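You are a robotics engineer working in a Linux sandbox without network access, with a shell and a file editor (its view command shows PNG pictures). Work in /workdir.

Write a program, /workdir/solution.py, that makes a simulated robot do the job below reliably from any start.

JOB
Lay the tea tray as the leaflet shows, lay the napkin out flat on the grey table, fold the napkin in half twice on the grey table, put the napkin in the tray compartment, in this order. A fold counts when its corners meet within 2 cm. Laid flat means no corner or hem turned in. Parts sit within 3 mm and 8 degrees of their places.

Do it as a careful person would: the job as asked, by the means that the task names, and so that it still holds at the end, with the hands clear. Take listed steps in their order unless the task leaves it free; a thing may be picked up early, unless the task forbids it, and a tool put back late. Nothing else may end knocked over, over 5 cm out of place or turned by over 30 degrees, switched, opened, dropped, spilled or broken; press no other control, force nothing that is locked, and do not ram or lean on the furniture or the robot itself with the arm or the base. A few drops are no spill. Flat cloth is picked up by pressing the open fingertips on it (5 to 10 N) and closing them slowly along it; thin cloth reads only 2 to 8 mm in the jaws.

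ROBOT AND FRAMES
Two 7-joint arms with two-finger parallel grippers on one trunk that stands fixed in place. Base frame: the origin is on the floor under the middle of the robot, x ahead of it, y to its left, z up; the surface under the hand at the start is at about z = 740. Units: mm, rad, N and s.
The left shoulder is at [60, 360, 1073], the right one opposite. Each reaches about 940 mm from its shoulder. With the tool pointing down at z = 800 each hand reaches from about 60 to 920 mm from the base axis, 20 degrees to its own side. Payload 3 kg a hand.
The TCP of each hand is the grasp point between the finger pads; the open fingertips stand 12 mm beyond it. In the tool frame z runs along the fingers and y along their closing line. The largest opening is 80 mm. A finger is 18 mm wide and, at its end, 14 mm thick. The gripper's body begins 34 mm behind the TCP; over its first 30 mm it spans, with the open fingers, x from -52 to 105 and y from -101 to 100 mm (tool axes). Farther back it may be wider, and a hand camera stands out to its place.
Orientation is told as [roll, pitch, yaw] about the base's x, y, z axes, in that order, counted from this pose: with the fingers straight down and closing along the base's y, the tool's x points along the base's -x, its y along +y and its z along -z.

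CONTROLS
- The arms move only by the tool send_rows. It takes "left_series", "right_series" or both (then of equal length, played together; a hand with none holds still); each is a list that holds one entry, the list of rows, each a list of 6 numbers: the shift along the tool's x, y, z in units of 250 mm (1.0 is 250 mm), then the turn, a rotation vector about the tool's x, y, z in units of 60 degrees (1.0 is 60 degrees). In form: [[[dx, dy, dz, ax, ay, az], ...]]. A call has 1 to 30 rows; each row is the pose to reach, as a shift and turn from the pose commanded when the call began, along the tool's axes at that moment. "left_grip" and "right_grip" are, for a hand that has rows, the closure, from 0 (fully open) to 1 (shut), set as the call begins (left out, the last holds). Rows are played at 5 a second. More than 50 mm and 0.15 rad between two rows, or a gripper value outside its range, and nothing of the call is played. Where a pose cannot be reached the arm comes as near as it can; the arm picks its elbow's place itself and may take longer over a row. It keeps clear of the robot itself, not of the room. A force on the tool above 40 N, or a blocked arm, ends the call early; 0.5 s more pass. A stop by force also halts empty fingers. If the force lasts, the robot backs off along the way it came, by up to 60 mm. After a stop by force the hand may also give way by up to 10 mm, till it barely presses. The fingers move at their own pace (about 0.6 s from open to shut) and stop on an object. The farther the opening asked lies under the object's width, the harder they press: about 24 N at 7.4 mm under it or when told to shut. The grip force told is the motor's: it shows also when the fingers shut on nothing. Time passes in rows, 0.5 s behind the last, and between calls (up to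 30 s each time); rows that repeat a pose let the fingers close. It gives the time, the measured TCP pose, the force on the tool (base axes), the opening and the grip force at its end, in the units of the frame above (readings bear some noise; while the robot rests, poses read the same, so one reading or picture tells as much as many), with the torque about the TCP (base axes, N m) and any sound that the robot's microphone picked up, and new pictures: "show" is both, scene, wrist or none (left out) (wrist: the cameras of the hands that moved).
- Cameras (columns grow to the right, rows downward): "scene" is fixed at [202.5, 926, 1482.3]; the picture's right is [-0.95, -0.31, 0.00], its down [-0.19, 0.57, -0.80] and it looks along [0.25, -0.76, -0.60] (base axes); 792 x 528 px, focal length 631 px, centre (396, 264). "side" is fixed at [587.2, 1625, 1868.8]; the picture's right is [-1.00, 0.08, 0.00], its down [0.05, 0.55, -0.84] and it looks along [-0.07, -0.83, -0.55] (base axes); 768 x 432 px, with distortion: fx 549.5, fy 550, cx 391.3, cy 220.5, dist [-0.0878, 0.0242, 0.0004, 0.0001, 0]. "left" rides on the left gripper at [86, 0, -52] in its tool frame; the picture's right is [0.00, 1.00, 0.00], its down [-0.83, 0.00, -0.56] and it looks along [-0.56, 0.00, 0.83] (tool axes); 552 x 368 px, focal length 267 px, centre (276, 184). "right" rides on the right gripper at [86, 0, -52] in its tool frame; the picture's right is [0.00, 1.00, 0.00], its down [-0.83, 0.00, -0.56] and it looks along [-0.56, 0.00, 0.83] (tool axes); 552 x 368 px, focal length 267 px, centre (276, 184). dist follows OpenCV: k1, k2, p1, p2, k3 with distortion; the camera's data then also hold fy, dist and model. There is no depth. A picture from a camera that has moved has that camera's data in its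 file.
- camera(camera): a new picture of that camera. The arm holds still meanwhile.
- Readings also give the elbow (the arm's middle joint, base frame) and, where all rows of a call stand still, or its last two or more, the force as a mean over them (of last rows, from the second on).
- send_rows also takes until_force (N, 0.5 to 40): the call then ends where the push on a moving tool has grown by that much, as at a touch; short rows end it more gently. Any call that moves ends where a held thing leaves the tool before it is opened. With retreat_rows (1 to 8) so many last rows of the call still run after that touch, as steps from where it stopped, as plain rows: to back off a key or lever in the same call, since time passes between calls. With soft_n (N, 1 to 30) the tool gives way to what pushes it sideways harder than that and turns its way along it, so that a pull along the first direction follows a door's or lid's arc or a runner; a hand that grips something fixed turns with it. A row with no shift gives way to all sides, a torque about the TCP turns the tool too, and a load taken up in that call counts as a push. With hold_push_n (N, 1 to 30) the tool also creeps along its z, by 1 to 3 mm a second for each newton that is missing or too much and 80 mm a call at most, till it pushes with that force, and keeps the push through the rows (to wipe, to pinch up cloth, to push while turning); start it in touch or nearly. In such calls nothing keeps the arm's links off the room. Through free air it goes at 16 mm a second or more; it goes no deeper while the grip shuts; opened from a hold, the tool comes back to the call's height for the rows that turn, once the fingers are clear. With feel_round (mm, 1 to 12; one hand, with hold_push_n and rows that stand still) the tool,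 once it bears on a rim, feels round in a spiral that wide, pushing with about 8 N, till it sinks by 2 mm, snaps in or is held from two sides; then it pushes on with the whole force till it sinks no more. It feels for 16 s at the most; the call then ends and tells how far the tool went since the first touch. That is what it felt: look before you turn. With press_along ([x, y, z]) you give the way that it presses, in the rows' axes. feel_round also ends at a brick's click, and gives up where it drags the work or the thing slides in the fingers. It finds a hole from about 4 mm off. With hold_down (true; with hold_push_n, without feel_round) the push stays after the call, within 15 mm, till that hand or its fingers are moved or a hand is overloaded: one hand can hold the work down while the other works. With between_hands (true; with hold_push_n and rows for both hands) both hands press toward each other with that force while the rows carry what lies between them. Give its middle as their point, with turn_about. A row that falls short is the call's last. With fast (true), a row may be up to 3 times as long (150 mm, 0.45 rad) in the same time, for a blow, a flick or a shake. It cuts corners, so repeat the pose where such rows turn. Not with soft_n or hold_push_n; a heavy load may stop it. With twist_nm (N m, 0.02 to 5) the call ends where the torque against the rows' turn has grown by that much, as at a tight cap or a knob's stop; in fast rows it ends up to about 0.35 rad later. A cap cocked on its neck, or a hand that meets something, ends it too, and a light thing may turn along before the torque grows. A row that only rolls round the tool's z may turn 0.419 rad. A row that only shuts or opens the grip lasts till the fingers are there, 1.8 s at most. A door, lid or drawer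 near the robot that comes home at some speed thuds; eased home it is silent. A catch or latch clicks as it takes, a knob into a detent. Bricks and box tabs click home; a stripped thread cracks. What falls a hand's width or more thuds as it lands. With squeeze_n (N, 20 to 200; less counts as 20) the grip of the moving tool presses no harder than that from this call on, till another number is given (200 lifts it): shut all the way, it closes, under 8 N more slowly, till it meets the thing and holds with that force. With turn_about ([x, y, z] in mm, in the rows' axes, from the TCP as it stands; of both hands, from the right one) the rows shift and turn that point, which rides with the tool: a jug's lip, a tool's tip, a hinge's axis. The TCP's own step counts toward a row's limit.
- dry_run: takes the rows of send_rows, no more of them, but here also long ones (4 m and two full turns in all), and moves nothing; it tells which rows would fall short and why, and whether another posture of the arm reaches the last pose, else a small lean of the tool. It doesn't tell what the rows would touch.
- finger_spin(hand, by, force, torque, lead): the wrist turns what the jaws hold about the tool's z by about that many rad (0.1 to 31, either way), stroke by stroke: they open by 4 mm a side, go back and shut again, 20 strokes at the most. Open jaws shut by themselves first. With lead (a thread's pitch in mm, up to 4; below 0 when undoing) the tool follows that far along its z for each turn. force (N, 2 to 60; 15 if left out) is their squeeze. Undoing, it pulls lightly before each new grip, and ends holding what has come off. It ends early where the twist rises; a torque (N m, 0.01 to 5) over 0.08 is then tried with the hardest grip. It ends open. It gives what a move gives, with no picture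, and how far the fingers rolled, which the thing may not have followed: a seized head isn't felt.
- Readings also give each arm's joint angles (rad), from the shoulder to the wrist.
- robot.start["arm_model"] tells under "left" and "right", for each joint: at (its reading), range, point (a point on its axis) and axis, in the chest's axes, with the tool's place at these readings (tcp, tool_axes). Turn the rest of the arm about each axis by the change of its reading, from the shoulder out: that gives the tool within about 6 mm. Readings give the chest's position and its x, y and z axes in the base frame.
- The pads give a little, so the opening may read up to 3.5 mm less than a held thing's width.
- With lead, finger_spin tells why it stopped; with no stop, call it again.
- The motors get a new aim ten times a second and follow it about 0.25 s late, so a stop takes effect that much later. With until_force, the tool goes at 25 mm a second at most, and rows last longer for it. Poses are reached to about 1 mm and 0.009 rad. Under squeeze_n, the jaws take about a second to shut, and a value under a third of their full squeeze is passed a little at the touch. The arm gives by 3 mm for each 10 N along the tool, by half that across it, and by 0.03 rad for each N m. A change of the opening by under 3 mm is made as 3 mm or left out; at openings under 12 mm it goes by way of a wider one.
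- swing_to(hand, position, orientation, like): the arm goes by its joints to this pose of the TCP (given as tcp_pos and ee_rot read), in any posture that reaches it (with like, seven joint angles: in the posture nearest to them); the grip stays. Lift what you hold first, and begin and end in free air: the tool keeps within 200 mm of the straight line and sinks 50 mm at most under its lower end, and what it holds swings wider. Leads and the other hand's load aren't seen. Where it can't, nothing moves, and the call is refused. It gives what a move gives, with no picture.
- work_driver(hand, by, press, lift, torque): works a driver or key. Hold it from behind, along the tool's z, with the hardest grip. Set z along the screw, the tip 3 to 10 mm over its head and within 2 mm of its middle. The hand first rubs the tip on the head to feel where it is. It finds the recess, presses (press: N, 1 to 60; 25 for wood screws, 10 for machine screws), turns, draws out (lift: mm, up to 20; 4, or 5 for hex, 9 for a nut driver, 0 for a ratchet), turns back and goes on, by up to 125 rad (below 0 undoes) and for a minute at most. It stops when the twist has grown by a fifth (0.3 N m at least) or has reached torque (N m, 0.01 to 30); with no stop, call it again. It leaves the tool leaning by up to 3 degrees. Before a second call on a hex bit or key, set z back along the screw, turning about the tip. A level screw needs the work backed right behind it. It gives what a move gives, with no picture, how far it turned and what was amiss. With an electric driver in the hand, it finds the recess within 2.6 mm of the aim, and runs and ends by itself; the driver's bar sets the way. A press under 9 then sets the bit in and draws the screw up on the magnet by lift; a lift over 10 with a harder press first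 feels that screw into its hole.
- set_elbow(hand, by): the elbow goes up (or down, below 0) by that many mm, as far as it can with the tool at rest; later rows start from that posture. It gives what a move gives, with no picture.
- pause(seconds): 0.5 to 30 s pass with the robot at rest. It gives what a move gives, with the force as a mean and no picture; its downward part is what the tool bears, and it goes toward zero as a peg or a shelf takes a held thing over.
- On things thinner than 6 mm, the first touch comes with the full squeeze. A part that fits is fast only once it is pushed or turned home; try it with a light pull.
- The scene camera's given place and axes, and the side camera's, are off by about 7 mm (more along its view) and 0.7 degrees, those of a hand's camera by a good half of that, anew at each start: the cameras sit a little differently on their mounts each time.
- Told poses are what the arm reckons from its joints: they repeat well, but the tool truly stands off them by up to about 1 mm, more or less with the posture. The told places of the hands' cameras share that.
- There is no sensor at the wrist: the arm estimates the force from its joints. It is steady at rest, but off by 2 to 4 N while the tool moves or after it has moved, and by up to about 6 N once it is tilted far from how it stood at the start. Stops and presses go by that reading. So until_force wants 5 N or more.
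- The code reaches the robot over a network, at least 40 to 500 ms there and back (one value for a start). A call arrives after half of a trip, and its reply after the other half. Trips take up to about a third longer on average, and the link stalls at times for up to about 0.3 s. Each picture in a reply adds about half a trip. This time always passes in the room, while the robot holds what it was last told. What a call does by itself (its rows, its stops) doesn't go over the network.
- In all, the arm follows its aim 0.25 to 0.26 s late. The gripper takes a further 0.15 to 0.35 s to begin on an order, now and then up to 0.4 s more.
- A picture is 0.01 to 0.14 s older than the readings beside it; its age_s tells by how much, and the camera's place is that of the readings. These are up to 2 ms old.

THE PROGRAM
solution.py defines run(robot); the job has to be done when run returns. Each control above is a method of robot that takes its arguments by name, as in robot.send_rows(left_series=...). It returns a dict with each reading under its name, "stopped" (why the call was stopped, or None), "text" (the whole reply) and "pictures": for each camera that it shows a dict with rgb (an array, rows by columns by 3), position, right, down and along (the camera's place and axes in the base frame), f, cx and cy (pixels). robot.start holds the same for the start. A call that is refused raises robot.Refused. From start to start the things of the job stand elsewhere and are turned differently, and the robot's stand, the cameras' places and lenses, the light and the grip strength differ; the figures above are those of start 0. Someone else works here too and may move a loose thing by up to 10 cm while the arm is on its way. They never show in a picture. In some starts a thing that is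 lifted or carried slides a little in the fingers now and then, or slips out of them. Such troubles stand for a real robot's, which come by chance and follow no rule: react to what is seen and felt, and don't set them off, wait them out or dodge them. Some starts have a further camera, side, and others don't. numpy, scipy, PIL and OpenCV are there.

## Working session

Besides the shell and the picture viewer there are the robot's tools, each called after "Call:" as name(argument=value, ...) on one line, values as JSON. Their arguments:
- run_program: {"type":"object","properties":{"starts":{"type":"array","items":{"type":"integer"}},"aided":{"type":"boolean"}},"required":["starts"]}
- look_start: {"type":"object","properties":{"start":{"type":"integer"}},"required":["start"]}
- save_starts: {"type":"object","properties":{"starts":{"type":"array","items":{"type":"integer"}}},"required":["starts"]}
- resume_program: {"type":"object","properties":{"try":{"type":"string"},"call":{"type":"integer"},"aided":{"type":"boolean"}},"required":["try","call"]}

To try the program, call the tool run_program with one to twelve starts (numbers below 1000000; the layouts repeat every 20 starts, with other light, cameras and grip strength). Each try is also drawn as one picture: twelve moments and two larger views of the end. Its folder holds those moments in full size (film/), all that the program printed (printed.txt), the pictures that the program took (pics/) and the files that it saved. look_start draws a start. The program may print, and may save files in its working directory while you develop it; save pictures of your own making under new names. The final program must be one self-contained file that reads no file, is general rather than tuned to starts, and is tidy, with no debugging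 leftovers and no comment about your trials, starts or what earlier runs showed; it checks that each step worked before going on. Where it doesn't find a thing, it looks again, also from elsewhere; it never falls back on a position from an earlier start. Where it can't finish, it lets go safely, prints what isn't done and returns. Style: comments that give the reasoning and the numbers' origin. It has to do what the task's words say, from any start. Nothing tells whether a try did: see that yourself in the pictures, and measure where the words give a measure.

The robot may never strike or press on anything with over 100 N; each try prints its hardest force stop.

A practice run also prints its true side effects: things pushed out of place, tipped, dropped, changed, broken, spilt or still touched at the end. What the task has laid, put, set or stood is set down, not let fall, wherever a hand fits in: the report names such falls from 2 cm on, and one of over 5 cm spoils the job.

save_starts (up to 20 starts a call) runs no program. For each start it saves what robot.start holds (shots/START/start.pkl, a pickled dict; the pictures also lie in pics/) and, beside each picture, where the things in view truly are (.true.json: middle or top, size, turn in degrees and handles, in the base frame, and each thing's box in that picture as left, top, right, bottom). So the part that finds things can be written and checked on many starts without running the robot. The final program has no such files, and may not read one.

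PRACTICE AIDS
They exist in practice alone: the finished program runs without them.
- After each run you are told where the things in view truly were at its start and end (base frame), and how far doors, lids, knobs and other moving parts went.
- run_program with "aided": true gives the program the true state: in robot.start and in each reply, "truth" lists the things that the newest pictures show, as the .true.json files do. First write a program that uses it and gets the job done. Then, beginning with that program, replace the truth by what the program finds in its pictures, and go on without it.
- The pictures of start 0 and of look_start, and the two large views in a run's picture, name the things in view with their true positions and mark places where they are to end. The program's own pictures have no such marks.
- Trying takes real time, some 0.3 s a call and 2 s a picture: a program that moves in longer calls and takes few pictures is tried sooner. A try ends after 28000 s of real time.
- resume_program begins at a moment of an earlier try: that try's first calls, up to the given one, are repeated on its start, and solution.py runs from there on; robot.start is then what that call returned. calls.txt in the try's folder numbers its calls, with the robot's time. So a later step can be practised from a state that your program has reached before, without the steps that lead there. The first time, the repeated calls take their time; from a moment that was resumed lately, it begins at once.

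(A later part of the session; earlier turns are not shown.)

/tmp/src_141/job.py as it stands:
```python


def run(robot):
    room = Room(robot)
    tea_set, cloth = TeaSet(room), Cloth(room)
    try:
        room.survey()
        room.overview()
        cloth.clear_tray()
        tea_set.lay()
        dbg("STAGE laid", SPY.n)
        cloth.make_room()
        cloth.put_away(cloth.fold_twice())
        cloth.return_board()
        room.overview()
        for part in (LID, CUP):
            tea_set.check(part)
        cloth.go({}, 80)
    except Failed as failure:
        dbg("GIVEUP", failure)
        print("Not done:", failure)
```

```bash
cd /workdir; cat src/cloth.py
```

```text
# ---------------------------------------------------------------- handling the napkin

# What a hand is to do on the table: touch `spot` with one of `yaws`, then go through `offsets`, turned by `twists`.
Task = namedtuple("Task", "spot yaws offsets twists")
PINCH_OPENING = 43.0
GATHERS, GRIP_AT = ((43, 29), (64, 30)), 11
ANY_YAW = np.radians(np.arange(0, 360, 30))
LOOKS = 36
SKEW = 8.0  # the most that the diagonals may differ: folded, the corners miss each other by half of that
# Hanging cloth is laid down through these points (ahead, height). They keep the hand 135 mm, half the
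# napkin less what is in the fingers, from where the hem lands, so that the cloth is always drawn and never pushed.
FIRST_LANDING = [(-140, 165), (-80, 105), (40, 55), (70, 15)]
SWEEP = [(101, 11), (114, 4), (122, -1)]  # then the rear fingers lay the standing crease over
SECOND_LANDING = [(-190, 170), (-85, 105), (20, 50), (45, 15)]
STOWING = [(-115, 295), (-92, 175), (-30, 110), (39, 55), (64, 32), (60, 14), (54, 8)]
BITE = 48  # so far in from the folded napkin's tip, both of the open fingers stand on cloth
# A tucked edge is led through these points (inward, height): up till a flap of 40 mm hangs free, down so that it trails, and back.
PEELING = vec((0, 0), (0, 30), (15, 75), (68, 34), (98, 18), (0, 12))
PUSH, FIRM = 8.0, 15.0  # the task gives 5 to 10 N; to draw a fold evenly, each of the two fingertips needs that much
ARMS_APART = 28.0  # nearer than this, the robot stops its arms
PRESS_FROM = 345.0  # nearer to its shoulder than this an arm is so stiff that a pressing hand bounces


def touching(spot, yaw, lean):
    """The tool's pose at which the fingertips just touch cloth on the table at `spot`."""
    R = attitude(yaw, lean)
    return drawn_back(Pose(at(spot, TABLE + 1.6 + 9 * abs(R[2, 0])), R), TIP)


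def hovering(hand, point, yaw, lean):
    """The same raised by the point's z; the higher it is, the more the hand may lean to stay within reach."""
    outward = unit((point - SHOULDER[hand])[:2])
    poses = [shifted(touching(point, yaw, lean + more * outward), point[2] * UP)
             for more in (0, -0.15, 0.15, -0.3, 0.3, -0.45) if abs(more) <= abs(point[2]) / 300]
    return next((pose for pose in poses if comfort(hand, pose) > 0.15), poses[0])


def fingertips(pose):
    return drawn_back(pose, -TIP).p[:2]


def stroke(spot, shift, yaws=ANY_YAW, twist=0.0, height=0.0):
    return Task(spot, yaws, at(np.linspace(0 * shift, shift, 4), height), np.linspace(0, twist, 4))


def facing(way):
    """The two yaws at which the fingers close across `way`."""
    return bearing(way) + vec(0, np.pi)


def hoist(spots, lead, twist, goal, landing, rise=165):
    """Tasks that lift cloth held at `spots`, turn it by `twist` on the way to `goal`, and lay it down there.

    lead: the way, before that turn, in which the hands go as they lay it down.
    """
    middle, way = spots.mean(0), heading(bearing(lead) + twist)
    down = [goal - at(middle, TABLE) + at(ahead * way, height) for ahead, height in landing]
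    offsets = vec(0 * UP, 30 * UP, *np.linspace(rise * UP, down[0], 4), *down[1:])
    turns = twist * np.clip((np.arange(len(offsets)) - 2) / 3, 0, 1)
    return [Task(spot, facing(across(lead)), offsets + [(turn(angle * UP) - np.eye(3)) @ at(spot - middle, 0) for angle in turns], turns)
            for spot in spots]


class Cloth:
    def __init__(self, room):
        self.room = room
        self.place = self.board_home = None
        self.apart = ARMS_APART  # for the second fold
        self.doubts = {}  # by the number of folds: what was not found as exact as the task asks

    def choose_place(self, with_board=True):
        """Chooses a clear square for the napkin, not too near either shoulder nor too far, and gives the room round it."""
        room, middles = self.room, self.room.chart.points[::2, ::2].reshape(-1, 2)
        hems = middles[:, None] + np.vstack([np.linspace(*ends, 22) for _, _, ends in sides(vec(1, 1) * NAPKIN / 2)])[:, :2]
        things = [(room.tray, TRAY_HALF), (room.leaflet, LEAFLET_HALF)] + with_board * [(room.board, BOARD_HALF)]
        margin = np.min([outside(*thing, hems) for thing in things] + [-outside(room.table, TABLE_HALF, hems)], (0, 2))
        reach = norm(hems[:, :, None] - vec(*SHOULDER.values())[:, :2])
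        best = np.argmax(np.minimum(margin, 25) + 0.1 * np.minimum(margin, 50) - 0.02 * reach.max((1, 2))
                         + 0.2 * np.minimum(reach.min((1, 2)), PRESS_FROM) - np.maximum(reach.max((1, 2)), 1000))
        self.place = middles[best]
        dbg("PLACE", self.place, margin[best])
        return margin[best]

    def look(self):
        """The napkin from four places: what stands up hides something else from each."""
        room, views = self.room, []
        for x in (self.place[0] - 180, min(self.place[0] + 50, 560)):
            ahead = self.place[0] + 40 - x  # aimed beyond the middle, which puts the fingers beyond the far hem
            poses = {hand: max((eye_pose(at(self.place + vec(40, aside * SIDE[hand]), TABLE), np.hypot(ahead, 370), tilt=np.arctan2(ahead, 370))
                                for aside in (175, 205, 235)), key=lambda pose: min(comfort(hand, pose), 0.2)) for hand in HANDS}
            room.move({hand: [pose, pose] for hand, pose in poses.items()}) if views else self.go(poses, 80)
            views += [room.look(hand) for hand in HANDS]
        sheet = Sheet(views, self.place)
        dbg(seen(sheet))
        return sheet

    def go(self, goals, opening):
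        """Both hands through free air, in the order that keeps the arms farthest apart; one may have to step aside first."""
        room = self.room
        goals = {hand: goals.get(hand, LOOKOUT[hand]) for hand in HANDS}

        def crowding(legs):
            poses, total = {hand: room.pose(hand) for hand in HANDS}, 0
            for hand, goal in legs:
                for poses[hand] in between(hand, poses[hand], goal, (0.2, 0.4, 0.6, 0.8)):
                    total += 10 + max(100 - arm_gap(poses, 80), 0) ** 2
                poses[hand] = goal
            return total

        plans = [[*aside, (hand, goals[hand]), (other, goals[other])]
                 for hand, other in OTHER.items() for aside in ([], [(other, LOOKOUT[other])])]
        for hand, goal in min(plans, key=crowding):
            room.go(hand, goal, opening=opening)

    def postures(self, hand, task, opening, lean, obstacles):
        """The ways in which a hand can do a task, each with its merit: upright and at ease is best."""
        if any(norm(task.spot + offset[:2] - SHOULDER[hand][:2]) < PRESS_FROM for offset in task.offsets if offset[2] == 0):
            return
        pitches = vec(0, 0.13, -0.13, 0.28, -0.28, -0.36, 0.5)  # farther back, the camera meets the table
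        for yaw, pitch in itertools.product(task.yaws, pitches[abs(pitches) <= lean]):
            path = [hovering(hand, at(task.spot, 0) + offset, angle, pitch * heading(angle))
                    for offset, angle in zip(task.offsets, yaw + task.twists)]
            ease = min(comfort(hand, pose) for pose in path + [shifted(path[k], 137 * UP) for k in (0, -1)])
            if ease > 0 and (room := min(clearance(pose, opening, obstacles) for pose in path)) > 6:
                yield min(ease, 0.7) + min(room, 20) / 20 - 4 * pitch ** 2 - 0.05 * yaw_and_lean(hand, path[1])[2], path

    def stance(self, tasks, opening, leans=(0.5, 0.5), apart=ARMS_APART, mind_board=True):
        """For one or two tasks, the hands that do them and their paths; None if the arms cannot.

        leans: how far the left and the right hand may lean.
        """
        plans, obstacles = [], self.room.obstacles("napkin")
        if mind_board:
            obstacles = np.vstack([obstacles, apply(self.room.board, at(grid(BOARD_HALF, 8), BOARD_TOP))])
        for hands in itertools.permutations(HANDS, len(tasks)):
            options = [list(self.postures(hand, task, opening, leans[HANDS.index(hand)], obstacles)) for hand, task in zip(hands, tasks)]
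            if len(tasks) == 1:
                plans += [(merit, {hands[0]: path}) for merit, path in sorted(options[0], key=first)[-8:]
                          if all(arm_gap({**LOOKOUT, hands[0]: pose}, opening) > apart for pose in path)]
            elif all(options):
                # Camera and wrist turn away from the other hand, by more and more till the arms are clear.
                aways = [at(unit(way * unit(tasks[0].spot - tasks[1].spot) + vec(0, 0.7 * SIDE[hand])), 0) for hand, way in zip(hands, (1, -1))]
                for urges in itertools.product((0.2, 1.2, 2.6, 12), repeat=2):
                    chosen = [max(own, key=lambda option: option[0] + away @ option[1][1].R @ vec(0.2, 0, -urge))
                              for own, away, urge in zip(options, aways, urges)]
                    paths = {hand: path for hand, (_, path) in zip(hands, chosen)}
                    gap = min(arm_gap(dict(zip(hands, poses)), opening) for poses in zip(*paths.values()))
                    crossed = max(right.p[1] - left.p[1] for left, right in zip(paths[LEFT], paths[RIGHT]))
                    if gap > apart and crossed < 170:  # farther crossed, the forearms meet
                        plans.append((sum(map(first, chosen)) + min(gap, 60) / 100, paths))
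        return best_of(plans) if plans else None

    def approach(self, paths, opening):
        """To 4 mm above the start of the paths; the fingers get a second to set themselves."""
        self.go({hand: shifted(path[0], 85 * UP) for hand, path in paths.items()}, None)
        if not self.room.move({hand: [shifted(path[0], z * UP) for z in (85, 85, 85, 25, 4)] for hand, path in paths.items()}, opening=opening):
            raise Failed("the hands do not get down to the napkin")

    def press(self, paths, push):
        room = self.room
        room.move({hand: shifted(path[0], -2 * UP) for hand, path in paths.items()}, step=2)
        if max(room.force(hand)[2] for hand in paths) > 25:  # 2 mm into the table make 6 N
            raise Failed("something is in the way of the hand")
        for _ in range(3):
            room.rest(paths, 3, hold_push_n=push)
            if all(room.force(hand)[2] > push - 2.5 for hand in paths):
                break

    def gather(self, paths, opening, push):
        for _ in range(3):  # a bounce of the arm halts the fingers part of the way
            self.press(paths, push)
            if self.room.rest(paths, 2, opening=opening, hold_push_n=push):
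                break

    def pinch(self, paths, opening, push=PUSH):
        self.approach(paths, opening)
        self.gather(paths, 0, push)

    def pinch_double(self, paths):
        """Takes up two plies, one within the other. Shut at one go, the fingers would crumple the lower ply or lose it."""
        room = self.room
        for wide, narrow in GATHERS:  # the first stroke creases both plies, the second raises the crease
            room.rest(paths, 3, opening=wide)
            self.gather(paths, narrow, FIRM)
            room.move({hand: [shifted(room.pose(hand), z * UP) for z in (2, 4, 6, 9, 14)] for hand in paths})
        room.move({hand: [shifted(path[0], GRIP_AT * UP)] * 2 for hand, path in paths.items()})
        room.rest(paths, 4, opening=0)

    def rise(self):
        """Slowly off the cloth, so that the arm does not spring aside as it is relieved."""
        room = self.room
        if low := {hand: room.pose(hand) for hand in HANDS if room.pose(hand).p[2] < TABLE + 80}:
            room.move({hand: [shifted(pose, z * UP) for z in (1, 2, 3, 4, 6, 15, 45, 90)] for hand, pose in low.items()})

    def attempt(self, action, *arguments):
        """An action whose outcome the next look will tell."""
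        try:
            action(*arguments)
        except Failed as failure:
            dbg("FAILED", failure)
            pass
        self.rise()

    def withdraw(self):
        if self.room.board:  # without the survey, the hands have not left the free air
            self.rise()
            self.go({}, 80)

    # ------------------------------------------------------------ making room

    def clear_tray(self):
        """Draws the heap aside if part of it lies on the tray, in the way of the tea set."""
        tray = self.room.tray
        self.choose_place(with_board=False)
        for _ in range(4):
            sheet = self.look()
            gaps = outside(tray, TRAY_HALF, sheet.outline)
            dbg("CLEAR", gaps.min())
            spots = sheet.chart.points[(sheet.depth > 12) & (outside(tray, TRAY_HALF, sheet.chart.points) > 40)]
            if gaps.min() > 0 or not len(spots):
                return
            spot = spots[norm(spots - sheet.outline[gaps.argmin()]).argmin()]
            if paths := self.stance([stroke(spot, (45 - gaps.min()) * unit(self.place - tray.p[:2]))], 0):
                self.attempt(self.drag, paths, 0)

    def make_room(self):
        """Pushes the emptied board aside if the napkin, with a finger's width round it, has no room otherwise."""
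        if self.choose_place() < 20:
            self.choose_place(with_board=False)
            board = self.board_home = self.room.board
            way = board.R[:, 1] * np.sign(board.R[:2, 1] @ (board.p[:2] - self.place))
            square = self.place + grid(vec(1, 1) * NAPKIN / 2, 10)[:, :2]
            self.push_board(board.p + way * next(
                (by for by in range(10, 140, 5) if outside(shifted(board, by * way), BOARD_HALF, square).min() > 30), 140))

    def push_board(self, goal):
        """By the middle of a long side, with the fingers far apart so that it does not turn."""
        room, board = self.room, self.room.board
        way = board.R[:2, 1] * np.sign(board.R[:, 1] @ (goal - board.p))
        start, end = (point[:2] - (BOARD_HALF[1] + 9 + gap) * way for point, gap in ((board.p, 10), (goal, 0)))
        if paths := self.stance([stroke(start, end - start, facing(way), height=1)], 80, mind_board=False):
            [(hand, path)] = paths.items()
            self.approach(paths, 80)
            room.move({hand: [path[0], path[-1]]}, step=5, until_force=15)
            expected = shifted(board, at(way * ((fingertips(room.pose(hand)) - start) @ way - 10), 0))
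            room.shift([hand], at(-5 * way, 0))
            self.rise()
            room.board = fit(room.look_round(hand, expected.p, 270), expected, board_edges, LEVEL, (9, 6, 3))
            dbg("BOARD", goal, expected.p, off("board", room.board))

    def return_board(self):
        for _ in range(3):
            if not self.board_home or norm(self.room.board.p - self.board_home.p) < 15:
                return
            self.push_board(self.board_home.p)
        if norm(self.room.board.p - self.board_home.p) > 45:  # the task allows 50
            raise Failed("the board is not back in its place")

    # ------------------------------------------------------------ laying it flat

    def slide(self, goals, step):
< truncated lines 264-299 >
...ies outward, and brings the edge back low."""
        self.pinch(paths, opening)
        self.carry({hand: path[:-1] for hand, path in paths.items()}, opening)
        dbg(pic(self.room, max(paths), 'peel'))
        self.room.move({hand: path[-1] for hand, path in paths.items()}, step=15)
        self.smooth({hand: path[0] for hand, path in paths.items()}, opening)

    def pulls(self, sheet):
        """Ways to pull one or two corners toward their places: see spread()."""
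        tips, inward, sure = map(np.array, zip(*sheet.handles))
        wanted = self.place + DIAGONALS * NAPKIN / 2 - tips
        # A corner is pulled outward, to within 50 degrees: dragged more sideways, it goes under the rest.
        outward = bearing(tips - sheet.middle)
        ways = heading(outward + np.clip(wrap(bearing(wanted) - outward), -0.9, 0.9))
        buried = sure * np.maximum(165 - norm(tips - sheet.middle), 0)  # close to the heap, it would be covered next
        steps = ways * np.clip(np.sum(wanted * ways, 1), buried, 100)[:, None]
        for which in [*itertools.combinations(range(4), 1), *itertools.combinations(range(4), 2)]:
            which = list(which)
            for share in (1, 0.5):
                shifts, gain = np.zeros((4, 2)), 0
                shifts[which] = share * steps[which]
                if len(which) == 2:
                    (a, b), (new_a, new_b) = tips[which], (tips + shifts)[which]
                    now, then, along = norm(b - a), norm(new_b - new_a), unit(new_b - new_a)
                    # Less cloth lies between corners that are only folds, and a taut diagonal draws up a ridge.
                    doubt = np.sum(1 - sure[which])
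                    full = NAPKIN * 2 ** 0.5 - 10 - 35 * doubt if which[1] - which[0] == 2 else NAPKIN + 6 - 20 * doubt
                    span = min(max(then, now + 30), now + 150, max(full, now))
                    slack = abs(span - then) / 2
                    slide = np.clip((wanted - shifts)[which].mean(0) @ along, -slack, slack)
                    shifts[which] += along * (slide + vec(-0.5, 0.5) * (span - then))[:, None]
                    gain = span - now
                gain += 0.3 * np.sum(norm(wanted) - norm(wanted - shifts)) + 5 * share * buried[which].sum()
                new = tips + shifts
                twists = wrap(bearing(unit(np.roll(new, 1, 0) - new) + unit(np.roll(new, -1, 0) - new)) - bearing(inward))
                twists = np.clip(twists, -norm(shifts) / 70, norm(shifts) / 70)
                yield gain, self.drag, tuple(which), [stroke(sheet.foothold(tips[k]), shifts[k], twist=twists[k]) for k in which], 0

    def remedies(self, sheet, flaws):
        """Ways to mend the worst flaw of each corner and side: see spread().

        Pictures hardly tell a pleat from a flap on top or one beneath, so the remedies for all three take turns.
        """
        table = self.room.table
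        if abs(sheet.skew) > SKEW:
            ends = sheet.tips[int(sheet.skew > 0)::2]
            for inset in (20, 60, 100):
                yield min(abs(sheet.skew), 20) - inset / 100, self.drag, "square", [
                    stroke(sheet.foothold(end - inset * way), way * min(abs(sheet.skew) / 4 + 3, 14))
                    for end, way in zip(ends, unit(ends - ends[::-1]))], 0
        for part in range(8):
            own = [flaw for flaw in flaws if round(bearing(flaw.spot - sheet.middle) / (np.pi / 4)) % 8 == part]
            if not own:
                continue
            most = max(flaw.width for flaw in own)
            # Where a pleat is deepest it may cover the hem, and the finger would pin it; then its shallower end has to do.
            for share, depth in ((1, 12), (0.65, 3), (0.35, 3)) if most > 5 else ():
                _, width, spot, outward = min(own, key=lambda flaw: abs(flaw.width - share * most))
                ends = spot, spot - (NAPKIN - width) * outward
                yield 10 * share + most / 2, self.drag, ("pleat", abs(outward).argmax(), share), [
                    stroke(sheet.foothold(end, depth), way * outward * np.clip(width / 2 + 5, 5, 25)) for end, way in zip(ends, (1, -1))], 0
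            hem, _, spot, outward = max(own, key=first)
            if hem <= 7:
                continue
            yield 15 + hem / 2, self.skim, part, [stroke(sheet.foothold(spot - 40 * outward), 70 * outward, facing(outward), height=3)], 0
            way = unit(spot - sheet.middle)
            yield 8 + hem / 2, self.tweak, part, [stroke(sheet.foothold(spot, 28), 0 * way, facing(way))], PINCH_OPENING
            if most > 15:
                _, _, edge, normal = max(own, key=lambda flaw: flaw.width)
                yield hem / 2 + min(most, 40) / 3, self.unfurl, part, [Task(
                    sheet.foothold(edge, 28), facing(across(normal)), PEELING @ vec(at(-normal, 0), UP), np.zeros(len(PEELING)))], PINCH_OPENING
            if way[0] < -0.55:
                grip = vec(spot[0] + 65, 0.3 * spot[1] + 0.7 * sheet.middle[1])
                to_edge = local(table, at(grip, TABLE))[0] + TABLE_HALF[0]
                yield 25 + hem / 2, self.scrape, part, [stroke(grip, vec(15 - to_edge, 0), facing(vec(1, 0)))], 80

    def spread(self):
        """Does the most promising thing, looks again, and so on till the napkin lies flat in its place.

        A choice is: its gain (about the mm of cloth it may win), its action, what it is aimed at, its tasks and the opening.
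        """
        tried, best, stalled = Counter(), 0, 0
        self.doubts = {}
        for left in reversed(range(LOOKS)):
            sheet = self.look()
            flaws = list(sheet.flaws())
            dbg("FLAWS", [(int(f.hem), int(f.width), *f.spot.astype(int).tolist()) for f in sorted(flaws, key=lambda f: -max(f[:2]))[:12:4]], len(flaws))
            astray = norm(self.place + DIAGONALS * NAPKIN / 2 - sheet.tips).max()
            dbg("STATE skew", sheet.skew, "astray", astray, "stalled", stalled)
            # A hem that only curls up cannot be pressed flat, and takes up to 10 mm; one that is turned in takes 13 or more.
            missing = max((max(flaw.hem, flaw.width - 2) for flaw in flaws), default=0)
            if sheet.spread > 0.98 and missing <= min(7 + stalled / 2, 10.5):
                if astray < 30 + stalled and abs(sheet.skew) < SKEW + 3 * tried[self.drag, "square"]:
                    return sheet
            if not left:
                break
            better = sheet.spread > best + 0.015
            best, stalled = (sheet.spread, 0) if better else (best, stalled + 1)
            choices = [*self.pulls(sheet), *(self.remedies(sheet, flaws) if sheet.spread > max(0.8 - 0.04 * stalled, 0.6) else [])]
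            # What has been tried yields to the other choices for a while, and for longer if it has not helped.
            tried = Counter({key: count * (0.6 if key[0] == self.drag and better else 0.9) for key, count in tried.items()})
            for gain, action, aim, tasks, opening in sorted(choices, key=lambda choice: -choice[0] * 0.35 ** tried[choice[1:3]]):
                if paths := self.stance(tasks, opening):
                    break
                dbg("  nostance", action.__name__, aim, gain)
            else:
                break
            dbg("DO", action.__name__, aim, gain, list(paths), [(t.spot.round().tolist(), t.offsets[-1, :2].round().tolist()) for t in tasks])
            tried[action, aim] += 1.4
            self.attempt(action, paths, opening)
        if sheet.spread < 0.95:
            raise Failed("the napkin does not lie flat")
        self.doubts[0] = "a hem of the napkin stayed turned in"
        return sheet

    # ------------------------------------------------------------ folding

    def carry(self, paths, opening):
        """Takes the pinched cloth along the paths; if a hand has missed it, puts it back as it was."""
        room = self.room
        room.move({hand: path[1] for hand, path in paths.items()}, step=15)
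        if min(room.width(hand) for hand in paths) < 0.8:
            self.smooth({hand: path[0] for hand, path in paths.items()}, opening)
            raise Failed("the fingers have missed the napkin")
        dbg(pic(room, max(paths), 'lift'))
        room.move({hand: path[2] for hand, path in paths.items()}, step=20)
        dbg(pic(room, max(paths), 'hang'))
        if not room.move({hand: path[3:] for hand, path in paths.items()}, step=20):
            room.move({hand: path[-1] for hand, path in paths.items()}, step=20, until_force=10)

    def smooth(self, poses, opening):
        """Undoes a pinch: the fingers press the cloth down and spread it as they open."""
        self.room.move({hand: [shifted(pose, z * UP) for z in (8, 6, 4, 2, 0)] for hand, pose in poses.items()}, step=15)
        self.room.rest(poses, 4, hold_push_n=FIRM)
        self.room.rest(poses, 6, opening=opening, hold_push_n=FIRM)

    def first_fold(self, sheet):
        """Lifts the cloth by the ends of the fold, so that its halves hang together, and lays it down trailing.

        The hands work close together only side by side, so for the second fold the cloth is turned as it hangs.
        """
        line = sheet.within(sheet.mirror_line(2))
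        lead, insets = across(line[1] - line[0]), (0, 35, 70)
        # Beside the tea set or under its shoulder a hand has to move in from the hem.
        for a, b, twist, back, aside in itertools.product(insets, insets, (-1.1, -0.9), (20, 55), (40, 15, 60, -10)):
            # A little nearer than its place, or its far end would meet the leaflet, but not under the left shoulder.
            goal = vec(max(self.place[0] - back, 455), self.place[1] - aside)
            paths = self.stance(hoist(line[[a, -1 - b]], lead, twist, at(goal, TABLE), FIRST_LANDING + SWEEP), PINCH_OPENING)
            # It lands with the ends of the next fold 64 mm behind the goal and 72 ahead of it, give or take 15.
            if paths and self.plan_second(goal + np.outer((-79, 57), heading(bearing(lead) + twist)), [0]):
                break
        else:
            raise Failed("the hands cannot get at the fold")
        dbg("FOLD 1 lean", [round(norm(yaw_and_lean(h, paths[h][0])[1]), 2) for h in HANDS], twist, a, b, back, aside)
        self.pinch(paths, PINCH_OPENING, FIRM)
        dbg(shut(self.room, paths, line[0], lead))
        self.carry({hand: path[:-len(SWEEP)] for hand, path in paths.items()}, PINCH_OPENING)
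        dbg(setattr(SPY, 'lead', heading(bearing(lead) + twist)))
        self.room.rest(paths, 2, opening=30)
        self.room.move({hand: path[-len(SWEEP):] + path[-1:] for hand, path in paths.items()}, step=5)

    def plan_second(self, ends, leans):
        """Paths for the second fold. The right hand is at the open hems, where a leaning finger may miss the lower ply."""
        lead = across(unit(ends[1] - ends[0]))
        twist = wrap(bearing(-self.room.leaflet.R[:, 0]) - bearing(lead))
        for lean, aside, back in itertools.product(leans, (50, 0), (20, 50)):
            goal = vec(max(self.place[0] - back, 440), self.place[1] - np.clip(self.place[1], -aside, aside), TABLE)
            if paths := self.stance(hoist(ends + 1.5 * lead, lead, twist, goal, SECOND_LANDING), GATHERS[-1][0], (0.5, lean), self.apart):
                return paths
        return None

    def second_fold(self, sheet):
        """As the first, and laid down toward the robot, which leaves the napkin's four corners at the far right."""
        room, edges = self.room, np.roll(sheet.tips, -1, 0) - sheet.tips
        line = sheet.within(sheet.mirror_line(np.argmax(edges[:, 0] * norm(edges))))
        if not (paths := self.plan_second(line[[0, -1]], (0, 0.13, 0.28))):
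            raise Failed("the hands cannot get at the fold")
        dbg("FOLD 2 lean", [round(norm(yaw_and_lean(h, paths[h][0])[1]), 2) for h in HANDS], "len", len(line))
        try:
            self.approach(paths, PINCH_OPENING)
        except Failed:
            self.apart = arm_gap({hand: path[0] for hand, path in paths.items()}, PINCH_OPENING) + 8
            raise
        self.pinch_double(paths)
        dbg(shut(self.room, paths, line[0], across(line[1] - line[0])))
        self.carry(paths, GATHERS[-1][0])
        dbg(setattr(SPY, 'lead', -room.leaflet.R[:2, 0]))
        dbg(pic(room, RIGHT, 'down'))
        room.rest(paths, 3, opening=60)

    def stow(self, sheet):
        """Takes it by its four corners together, for hanging free they would part, and lays it in the compartment trailing."""
        room, tip = self.room, max(sheet.frame, key=lambda corner: corner @ DIAGONALS[3])
        lead = unit(tip - sheet.frame.mean(0))
        for twist in sorted(wrap(bearing(room.tray.R[:, 0]) + bearing(DIAGONALS) - bearing(lead)), key=abs):
            [task] = hoist((tip - BITE * lead)[None], lead, twist, apply(room.tray, COMPARTMENT), STOWING, STOWING[0][1])
            if paths := self.stance([task._replace(yaws=facing(lead))], 80, (0.13, 0.13)):
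                break
        else:
            raise Failed("no hand gets from the napkin to the compartment")
        dbg("STOW", twist, list(paths))
        self.pinch(paths, 80, FIRM)
        dbg(pic(room, max(paths), 'shut'))
        self.carry({hand: path[:-1] for hand, path in paths.items()}, 80)
        dbg(setattr(SPY, 'lead', heading(bearing(SPY.lead) + twist)))
        self.smooth({hand: shifted(path[-1], -STOWING[-1][1] * UP) for hand, path in paths.items()}, 76)

    def stowed(self):
        room, middle = self.room, apply(self.room.tray, COMPARTMENT)
        self.go({}, 80)
        try:
            sheet = Sheet(room.look_round(RIGHT, middle, 250), middle[:2], middle[2])
        except Failed:
            return False
        dbg(seen(sheet, 2), sheet.size)
        beyond = outside(Pose(middle, room.tray.R), COMPARTMENT_HALF, np.vstack([sheet.middle, sheet.outline]))
        if beyond[0] < 0 and (beyond.max() > 2 * TRAY_WALL or sheet.excess(2) > 20):
            self.doubts[3] = "the napkin does not lie neatly in the compartment"
        return beyond[0] < 0

    def fold_and_stow(self):
        """Takes the step that the napkin's shape calls for; if it has lost its shape, it is laid flat anew."""
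        steps, folds, sheet = (self.first_fold, self.second_fold, self.stow), 0, None
        for _ in range(8):
            self.attempt(steps[folds], sheet if folds else self.spread())
            if folds == 2 and self.stowed():
                return
            sheet = self.look()
            folds = next((count for count in (folds + 1, folds) if count in FOLDED and sheet.excess(count) < np.inf), 0)
            dbg("SHAPE", folds, sheet.size, sheet.mask.sum() / sheet.size.prod())
            if folds and sheet.excess(folds) > 20:
                self.doubts[folds] = f"the corners of fold {folds} are over 2 cm apart"
        raise Failed(("the napkin is not folded", "the napkin is folded only once", "the napkin is not in the compartment")[folds])
```

```bash
cd /workdir; sed -n 258,302p src/cloth.py; cat src/cloth_eye.py src/job.py src/dev.py; cat final.py build.sh
```

```text
        if norm(self.room.board.p - self.board_home.p) > 45:  # the task allows 50
            raise Failed("the board is not back in its place")

    # ------------------------------------------------------------ laying it flat

    def slide(self, goals, step):
        """Slides the cloth under the fingertips, which grip it far better than the table does."""
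        room = self.room
        room.move({hand: Pose(at(goal.p, room.pose(hand).p[2]), goal.R) for hand, goal in goals.items()}, step, hold_push_n=6)

    def drag(self, paths, opening):
        self.approach(paths, opening)
        self.press(paths, 6)
        self.slide({hand: path[-1] for hand, path in paths.items()}, 12)

    def scrape(self, paths, opening):
        """Over the table's edge, where a flap drops from under the cloth, and back, which opens it."""
        [path] = paths.values()
        self.drag(paths, opening)
        self.room.rest(paths, 4, hold_push_n=6)
        self.slide({hand: shifted(path[-1], vec(40, 0, 0)) for hand in paths}, 6)
        # Pushed any farther the cloth would crumple, so it is towed the rest of the way by its far part.
        way = (path[0].p - path[-1].p)[:2] - vec(40, 0)
        tows = (self.stance([stroke(fingertips(path[-1]) + vec(ahead, 0), way, yaws)], opening)
                for yaws in (facing(way), ANY_YAW) for ahead in (230, 195, 160))
        if tow := next(filter(None, tows), None):
            self.rise()
            self.drag(tow, opening)

    def skim(self, paths, opening):
        """Strokes outward just above the cloth, which catches only what stands up from it."""
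        self.approach(paths, opening)
        self.room.move({hand: [path[0], path[0], path[-1]] for hand, path in paths.items()}, step=6)

    def tweak(self, paths, opening):
        """Pinches up a ridge across a fold, which makes a small flap spring out, and spreads the ridge again."""
        self.pinch(paths, opening)
        self.room.move({hand: [shifted(path[0], z * UP) for z in (25, 25, 4, 1, -1)] for hand, path in paths.items()}, step=10)
        self.room.rest(paths, 3, opening=opening)

    def unfurl(self, paths, opening):
        """Peels a folded edge back till the flap beneath it lies outward, and brings the edge back low."""
        self.pinch(paths, opening)
        self.carry({hand: path[:-1] for hand, path in paths.items()}, opening)
        dbg(pic(self.room, max(paths), 'peel'))


# ---------------------------------------------------------------- seeing the napkin

NAPKIN, PITCH = 315.0, 52.5  # length of its sides, and the distance between its pale stripes
FOLDED = {1: vec(163, 326), 2: vec(163, 163)}  # drawn quite smooth, the sides are 326 mm long
Flaw = namedtuple("Flaw", "hem width spot outward")
DIAGONALS = vec([1, 1], [-1, 1], [-1, -1], [1, -1])  # far left, near left, near right, far right
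Corner = namedtuple("Corner", "tip inward sure")


def line_through(points):
    """A point and the direction of the best line through these points, and how far they stray from it."""
    middle = points.mean(0)
    _, spread, axes = np.linalg.svd(points - middle, full_matrices=False)
    return middle, axes[0] * np.sign(axes[0] @ (points[-1] - points[0])), spread[1] / np.sqrt(len(points))


class Sheet:
    """The napkin as it lies, from views on either side of it."""

    def __init__(self, views, middle, ground=TABLE):
        self.level = ground + 1
        self.chart = chart = Chart(middle, vec(330, 380), 1.0)
        yellow = [chart.lay(view, view.colour("yellow"), self.level) for view in views]
        # What stands up shows at a different place in each view, so only what all of them show is under the cloth.
        mask = grown(grown(mean_seen(np.where(np.isnan(yellow), np.nan, np.greater(yellow, 0.5))) > 0.9, 7), -7)
        contours = cv2.findContours(mask.astype(np.uint8), cv2.RETR_EXTERNAL, cv2.CHAIN_APPROX_NONE)[0]
        if max(map(cv2.contourArea, contours), default=0) < 0.05 * NAPKIN ** 2:  # a heap covers a quarter
            raise Failed("the napkin is not to be seen")
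        contour = max(contours, key=cv2.contourArea)
        self.mask = cv2.drawContours(np.zeros(mask.shape, np.uint8), [contour], 0, 1, -1) > 0
        ring = ndimage.gaussian_filter1d(contour[:, 0, ::-1] * chart.cell + chart.origin, 1.5, axis=0, mode="wrap")
        walked = np.cumsum(norm(ring - np.roll(ring, 1, 0)))
        self.outline = np.column_stack([np.interp(np.arange(1, walked[-1]), walked, column) for column in ring.T])  # anticlockwise, 1 mm apart
        self.spread = self.mask.sum() * (chart.cell / NAPKIN) ** 2
        self.middle = chart.points[self.mask].mean(0)
        self.views = views = [view for view in views if view.shows(at(self.middle, self.level))] or views
        self.plain = [np.nanpercentile(chart.lay(view, view.saturation, self.level)[self.mask], 60) for view in views]
        self.depth = ndimage.distance_transform_edt(self.mask)
        self.handles = self.find_handles()
        self.tips = vec(*(corner.tip for corner in self.handles))
        self.skew = norm(self.tips[0] - self.tips[2]) - norm(self.tips[1] - self.tips[3])
        frame = cv2.minAreaRect(self.outline.astype(np.float32))
        self.frame, self.size = cv2.boxPoints(frame).astype(float), np.sort(frame[1])

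    def excess(self, folds):
        """How much broader or longer it is than a napkin folded exactly; infinite if it has another shape altogether."""
        excess = self.size - FOLDED[folds]
        return excess.max() if abs(excess).max() < 40 and self.mask.sum() > 0.78 * self.size.prod() else np.inf

    def paleness(self, points, outward):
        """0 on plain yellow, 0.5 on a stripe and 1 on the table, in the two views taken farthest `outward`."""
        points = at(points, self.level)
        order = sorted(zip(self.views, self.plain), key=lambda pair: (
            pair[0].shows(points).mean() > 0.9, pair[0].camera.p[:2] @ outward), reverse=True)
        return np.array([np.clip(1 - sample(view.saturation, view.project(points)) / plain, 0, 1) for view, plain in order[:2]])

    def corner_at(self, index):
        """The corner that the outline makes here, and how sure it is that this is one of the napkin's own.

        Those are square and plain, and along their hems the first stripe comes after a whole pitch.
        """
        tip = self.outline[index]
        ahead, back = (line_through(self.outline.take(index + way * np.arange(3, 18), 0, mode="wrap"))[1] for way in (1, -1))
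        angle = (bearing(back) - bearing(ahead)) % (2 * np.pi)
        inward, striped, plain = heading(bearing(ahead) + angle / 2), [], []
        for way in (1, -1):
            start, along, stray = line_through(self.outline.take(index + way * np.arange(8, 48), 0, mode="wrap"))
            within, start = way * across(along), start + along * ((tip - start) @ along)
            hem = self.paleness(start + np.arange(9, 60)[:, None, None] * along + vec(9, 11, 13)[:, None] * within, -within).mean(-1).min(0)
            striped.append(np.clip((hem[36:].max() - hem[:29].max()) / 0.3, -1, 1) * np.clip(2.5 - stray, 0, 1))
            cell = self.paleness(start + box(range(9, 30, 2), range(9, 20, 2)) @ vec(along, within), -along - within)
            plain.append(np.clip(1.5 - cell.max(1).min() / 0.25, 0, 1))
        sure = np.max(np.multiply(striped, plain) * np.minimum(1 + np.flip(striped), 1)) * np.clip((2.35 - angle) / 0.45, 0, 1)
        return Corner(tip, inward, max(sure, 0.6 * np.clip((1.45 - angle) / 0.3, 0, 1)))

    def corners(self):
        """Where the outline turns most sharply, anticlockwise."""
        ahead, back = (bearing(np.roll(self.outline, -14 * way, 0) - self.outline) for way in (1, -1))
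        angles = (back - ahead) % (2 * np.pi)
        sharpest = angles == ndimage.minimum_filter1d(angles, 25, mode="wrap")
        return [self.corner_at(index) for index in np.flatnonzero(sharpest & (angles < 2.95))]

    def find_handles(self):
        """Four corners to spread it by, in the order of DIAGONALS: those that span most, by preference its own."""
        corners = self.corners()
        tips, _, sure = map(np.array, zip(*corners))
        fours = np.array(list(itertools.combinations(range(len(corners)), 4)))
        a, b, c, d = tips[fours.T]
        four = fours[np.argmax(np.sum(across(c - a) * (d - b), 1) * np.prod(1 + 0.6 * sure[fours], 1))]
        four = max((np.roll(four, k) for k in range(4)), key=lambda order: np.sum(tips[order] * DIAGONALS))
        return [corners[k] for k in four]

    def foothold(self, point, depth=12):
        """The nearest spot that is at least `depth` within the outline."""
        spots = self.chart.points[self.depth > depth]
        return spots[norm(spots - point).argmin()]

    def mirror_line(self, side):
        """Points, 1 mm apart, along the fold that halves the side after corner `side`."""
        a, b, c, d = np.roll(self.tips, -side, 0)
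        breadth, length = a + d - b - c, c + d - a - b
        line = unit(norm(length) * length - norm(breadth) * across(breadth))
        return self.tips.mean(0) + np.arange(-200, 200)[:, None] * line

    def within(self, line):
        """The points of a line at which a finger, 18 mm wide, stands wholly on the cloth."""
        return line[self.chart.read(self.depth, line) > 11]

    def flaws(self):
        """Places on the outline where cloth is missing: between the hem and its first stripe, or from the width."""
        depths = np.arange(-40, 400)
        for a, b, c, d in (np.roll(self.tips, -side, 0) for side in range(4)):
            steps = np.arange(4, max(norm(b - a) - 3, 5), 3)
            shares = steps[:, None] / norm(b - a)
            ways = unit((1 - shares) * (d - a) + shares * (c - b))
            strip = (a + shares * (b - a))[:, None] + depths[:, None] * ways[:, None]
            cloth = self.chart.read(self.mask, strip) > 0.5
            pale = ndimage.uniform_filter(self.paleness(strip[:, :180], -ways.mean(0)).mean(0), (7, 3), mode="nearest")
            edges = np.minimum(cloth.argmax(1), 110)
            hems = PITCH - 15 - vec(*(profile[edge + 15:edge + 64].argmax() for profile, edge in zip(pale, edges)))
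            hems -= np.clip(np.percentile(hems, 30), -3, 3)  # the pattern is 2.5 mm off the napkin's middle
            widths = (NAPKIN - len(depths) + edges + cloth[:, ::-1].argmax(1)) * (np.minimum(steps, steps[::-1]) > 30)
            yield from (Flaw(hem, width, points[edge], -way)
                        for hem, width, points, edge, way in zip(hems, widths, strip, edges, ways) if hem > 7 or width > 9)


# ---------------------------------------------------------------- the job


def work(room, tea_set, cloth):
    room.survey()
    room.overview()
    cloth.clear_tray()
    tea_set.lay()
    dbg("STAGE laid", SPY.n)
    cloth.make_room()
    cloth.fold_and_stow()
    tea_set.look_over()


def run(robot):
    room = Room(robot)
    tea_set, cloth = TeaSet(room), Cloth(room)
    # However far the work gets, the hands then set down what they hold, put the board back and get clear.
    for step in (lambda: work(room, tea_set, cloth), tea_set.put_aside, cloth.return_board, cloth.withdraw):
        try:
            step()
        except (Failed, robot.Refused) as failure:
            dbg("GIVEUP", failure)
            print("Not done, nor what comes after it:", failure)
    for doubt in cloth.doubts.values():
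        print("Not done exactly:", doubt)

# ---- dev harness
import pickle as _pk, time as _tm, traceback as _tb
np.set_printoptions(suppress=True,precision=1,linewidth=220)
_out=open('out.txt','w')
def dbg(*a):
    _out.write(' '.join(('%.3g'%x if abs(x)<100 else '%.1f'%x) if isinstance(x,(float,np.floating)) else str(x) for x in a)+'\n'); _out.flush()
class Spy:
    def __init__(s,robot):
        s._r=robot; s.Refused=robot.Refused; s.log=[]; s.n=0; s.tag=''; s.truth={}
        s.start=robot.start
        if 'left_tcp_pos' not in s.start: s.start=robot.pause(seconds=0.5); s.n+=1
        s.state=s.start; s._t(s.start); s.t0=_tm.time(); s.tl=_tm.process_time()
    def _t(s,r):
        for t in r.get('truth') or []: s.truth[t['name']]=t
    def __getattr__(s,name):
        f=getattr(s._r,name)
        def g(**k):
            cpu=_tm.process_time()-s.tl
            try: r=f(**k)
            except s.Refused as e:
                s.n+=1; dbg('  #%d'%s.n,name,'REFUSED',str(e)[:300]); s.tl=_tm.process_time(); raise
            s.n+=1; s._t(r)
            if 'clock' in r: s.state={a:b for a,b in r.items() if a not in('pictures','truth','text')}
            txt=''
            if 'clock' in r:
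                for h in HANDS:
                    if h+'_series' in k or k.get('hand')==h or name=='pause':
                        txt+=' %s%s%s w%.1f F%s'%(h[0].upper(),np.round(r[h+'_tcp_pos'],1).tolist(),np.round(r[h+'_ee_rot'],2).tolist(),r[h+'_width'],r.get(h+'_mean force',r[h+'_force']))
                txt=txt.replace(', ',',')+' t%.1f'%r['clock']
            ex={a:b for a,b in k.items() if 'series' not in a and a not in('position','orientation')}
            bad={a:b for a,b in r.items() if 'reach' in a or 'short' in a or 'sound' in a or 'heard' in a or 'micro' in a}
            dbg('  #%d'%s.n,name,ex or '',txt,r['stopped'] or '',bad or '','rt%.0f'%(_tm.time()-s.t0),'cpu%.1f'%cpu if cpu>.5 else '')
            for c,p in (r.get('pictures') or {}).items():
                s.log.append(('#%d %s'%(s.n,s.tag),{'pictures':{c:p},'state':s.state,'truth':r.get('truth')}))
            s.tl=_tm.process_time()
            return r
        return g
    def nap(s):
        t=s.truth['napkin']; c=np.array(t['own_corners'])
        dbg('NAP',c.astype(int).tolist(),t['lies_open'],t['top_z'],norm(c-np.roll(c,-1,0)),{k:v for k,v in t.items() if k not in('name','centre','corners','own_corners','lies_open','top_z','box')} or ''); return c
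_run=run
def run(robot):
    global SPY
    SPY=Spy(robot)
    try: _run(SPY)
    except Exception:
        dbg(_tb.format_exc()); print(_tb.format_exc()[-80:])
    finally: _pk.dump(SPY.log,open('log.pkl','wb'))
_NAMES={'teapot':'clay teapot','infuser':'tea infuser','lid':'teapot lid','saucer':'cup saucer','cup':'tea cup','tray':'tea tray','board':'white parts board','table':'grey table','leaflet':'leaflet'}
def off(thing,pose):
    if pose is None: return 'none'
    n=thing if isinstance(thing,str) else thing.name; t=SPY.truth.get(_NAMES[n])
    c=pose.p if isinstance(thing,str) else apply(pose,thing.middle)
    y=np.degrees(bearing(pose.R[:,0])); tl=np.degrees(tilt_of(pose))
    if not t: return '@%s y%.0f t%.0f'%(c,y,tl)
    e=c-vec(*t.get('centre',t.get('top')))
    return '@%s err%s'%(c.round().astype(int),e[:2] if isinstance(thing,str) else e)+(' y%.1f/%.0f'%(y,t['yaw']) if n in('teapot','tray','leaflet') else '')+('' if isinstance(thing,str) else ' t%.1f/%.0f'%(tl,t['tilt']))

import os as _os
START=int(_os.getcwd().split('start')[-1]) if 'start' in _os.getcwd() else 0
VARIANT=START//20%2
_NS=[0]
def seen(s,k=4):
    for i in range(1,k+1): SPY.log[-i]=(SPY.log[-i][0].strip()+' top%d.'%_NS[0],SPY.log[-i][1])
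    dbg('SEE',_NS[0],'call',SPY.n,'spread',s.spread,[(k.tip.round().astype(int).tolist(),round(float(k.sure),2)) for k in s.handles]); _NS[0]+=1
    if 'napkin' in SPY.truth:
        c=SPY.last=SPY.nap()
        if 'lead' in SPY.__dict__: dbg(rel())
    return ''
def rel():
    c=np.array(SPY.truth['napkin']['own_corners']); lead=SPY.lead; d=c[:,:2]-c[:,:2].mean(0); D=norm(c[:,None]-c)
    if D.max()>250: return 'REL1 %s %s'%tuple((vec(-lead,across(lead))@(c[a]-c[b])[:2]).round().astype(int).tolist() for a,b in(((1,0),(2,3)) if D[0,1]<D[0,3] else ((3,0),(2,1))))
    if c[:,2].mean()>760 or SPY.truth['napkin']['top_z']>870: return 'HANG %s'%(SPY.truth['napkin']['top_z']-c[:,2]).astype(int).tolist()
    return 'REL back %s side %s max %.0f top %.0f open %s'%((-d@lead).round().astype(int).tolist(),(d@across(lead)).round().astype(int).tolist(),D.max(),SPY.truth['napkin']['top_z'],SPY.truth['napkin']['lies_open'])
def pic(room,h,tag):
    if not SPY.truth or 'lead' not in SPY.__dict__: return ''
    SPY.tag=tag; room.robot.camera(camera=h); SPY.tag=''
    return 'PIC %s w %s %s'%(tag,room.width(h),rel())
def shut(room,paths,spot,lead):
    SPY.lead=lead; [pic(room,h,'shut') for h in paths]
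    d=(np.array(SPY.truth['napkin']['own_corners'])-SPY.last)[:,:2] if SPY.truth else np.zeros((4,2))
    dbg('SHUT0',((SPY.last[:,:2]-fingertips(min((room.pose(h) for h in paths),key=lambda p:norm(p.p-SPY.last.mean(0)))))@lead).round().astype(int).tolist()) if SPY.truth else 0
    return 'SHUT %s off %s w %s draw %s lat %s'%([h[0] for h in paths],[round(float((fingertips(room.pose(h))-spot)@lead),1) for h in paths],[room.width(h) for h in paths],(d@lead).round().astype(int).tolist(),(d@across(lead)).round().astype(int).tolist())
# final.py : writes the clean solution.py from src/
import re,ast
s=''.join(open('/workdir/src/%s.py'%m).read() for m in 'core see things room parts cloth_eye cloth job'.split())
s=''.join(l for l in s.splitlines(True) if not l.strip().startswith('dbg('))
s=s.replace("except Failed as failure:\n            pass","except Failed:\n            pass")
assert not re.search(r'dbg|SPY|VARIANT',s)
open('/workdir/solution.py','w').write(s); t=ast.parse(s)
names=[n.id for n in ast.walk(t) if isinstance(n,ast.Name) and isinstance(n.ctx,ast.Load)]+[n.attr for n in ast.walk(t) if isinstance(n,ast.Attribute) and isinstance(n.ctx,ast.Load)]
defs=[n.name for n in ast.walk(t) if isinstance(n,(ast.FunctionDef,ast.ClassDef))]+[n.id for n in ast.walk(t) if isinstance(n,ast.Name) and isinstance(n.ctx,ast.Store)]+[n.attr for n in ast.walk(t) if isinstance(n,ast.Attribute) and isinstance(n.ctx,ast.Store)]
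print(len(s.splitlines()),'lines; unused:',sorted(set(defs)-set(names)-{'_','run','__init__'}),'long:',sum(len(l)>140 for l in s.splitlines()))
for f in ast.walk(t):
    if isinstance(f,ast.FunctionDef):
        ld={n.id for n in ast.walk(f) if isinstance(n,ast.Name) and isinstance(n.ctx,ast.Load)}
        un=({a.arg for a in f.args.args}|{n.id for n in ast.walk(f) if isinstance(n,ast.Name) and isinstance(n.ctx,ast.Store)})-ld-{'_','self'}
        if un: print(f.name,un)
#!/bin/bash
# build.sh [jobfile] : dev build with harness
cd /workdir; F=""; for m in core see things room parts cloth_eye cloth; do [ -f src/$m.py ] && F="$F src/$m.py"; done
cat $F ${1:-src/job.py} src/dev.py > solution.py && python3 -m py_compile solution.py && wc -l solution.py
```

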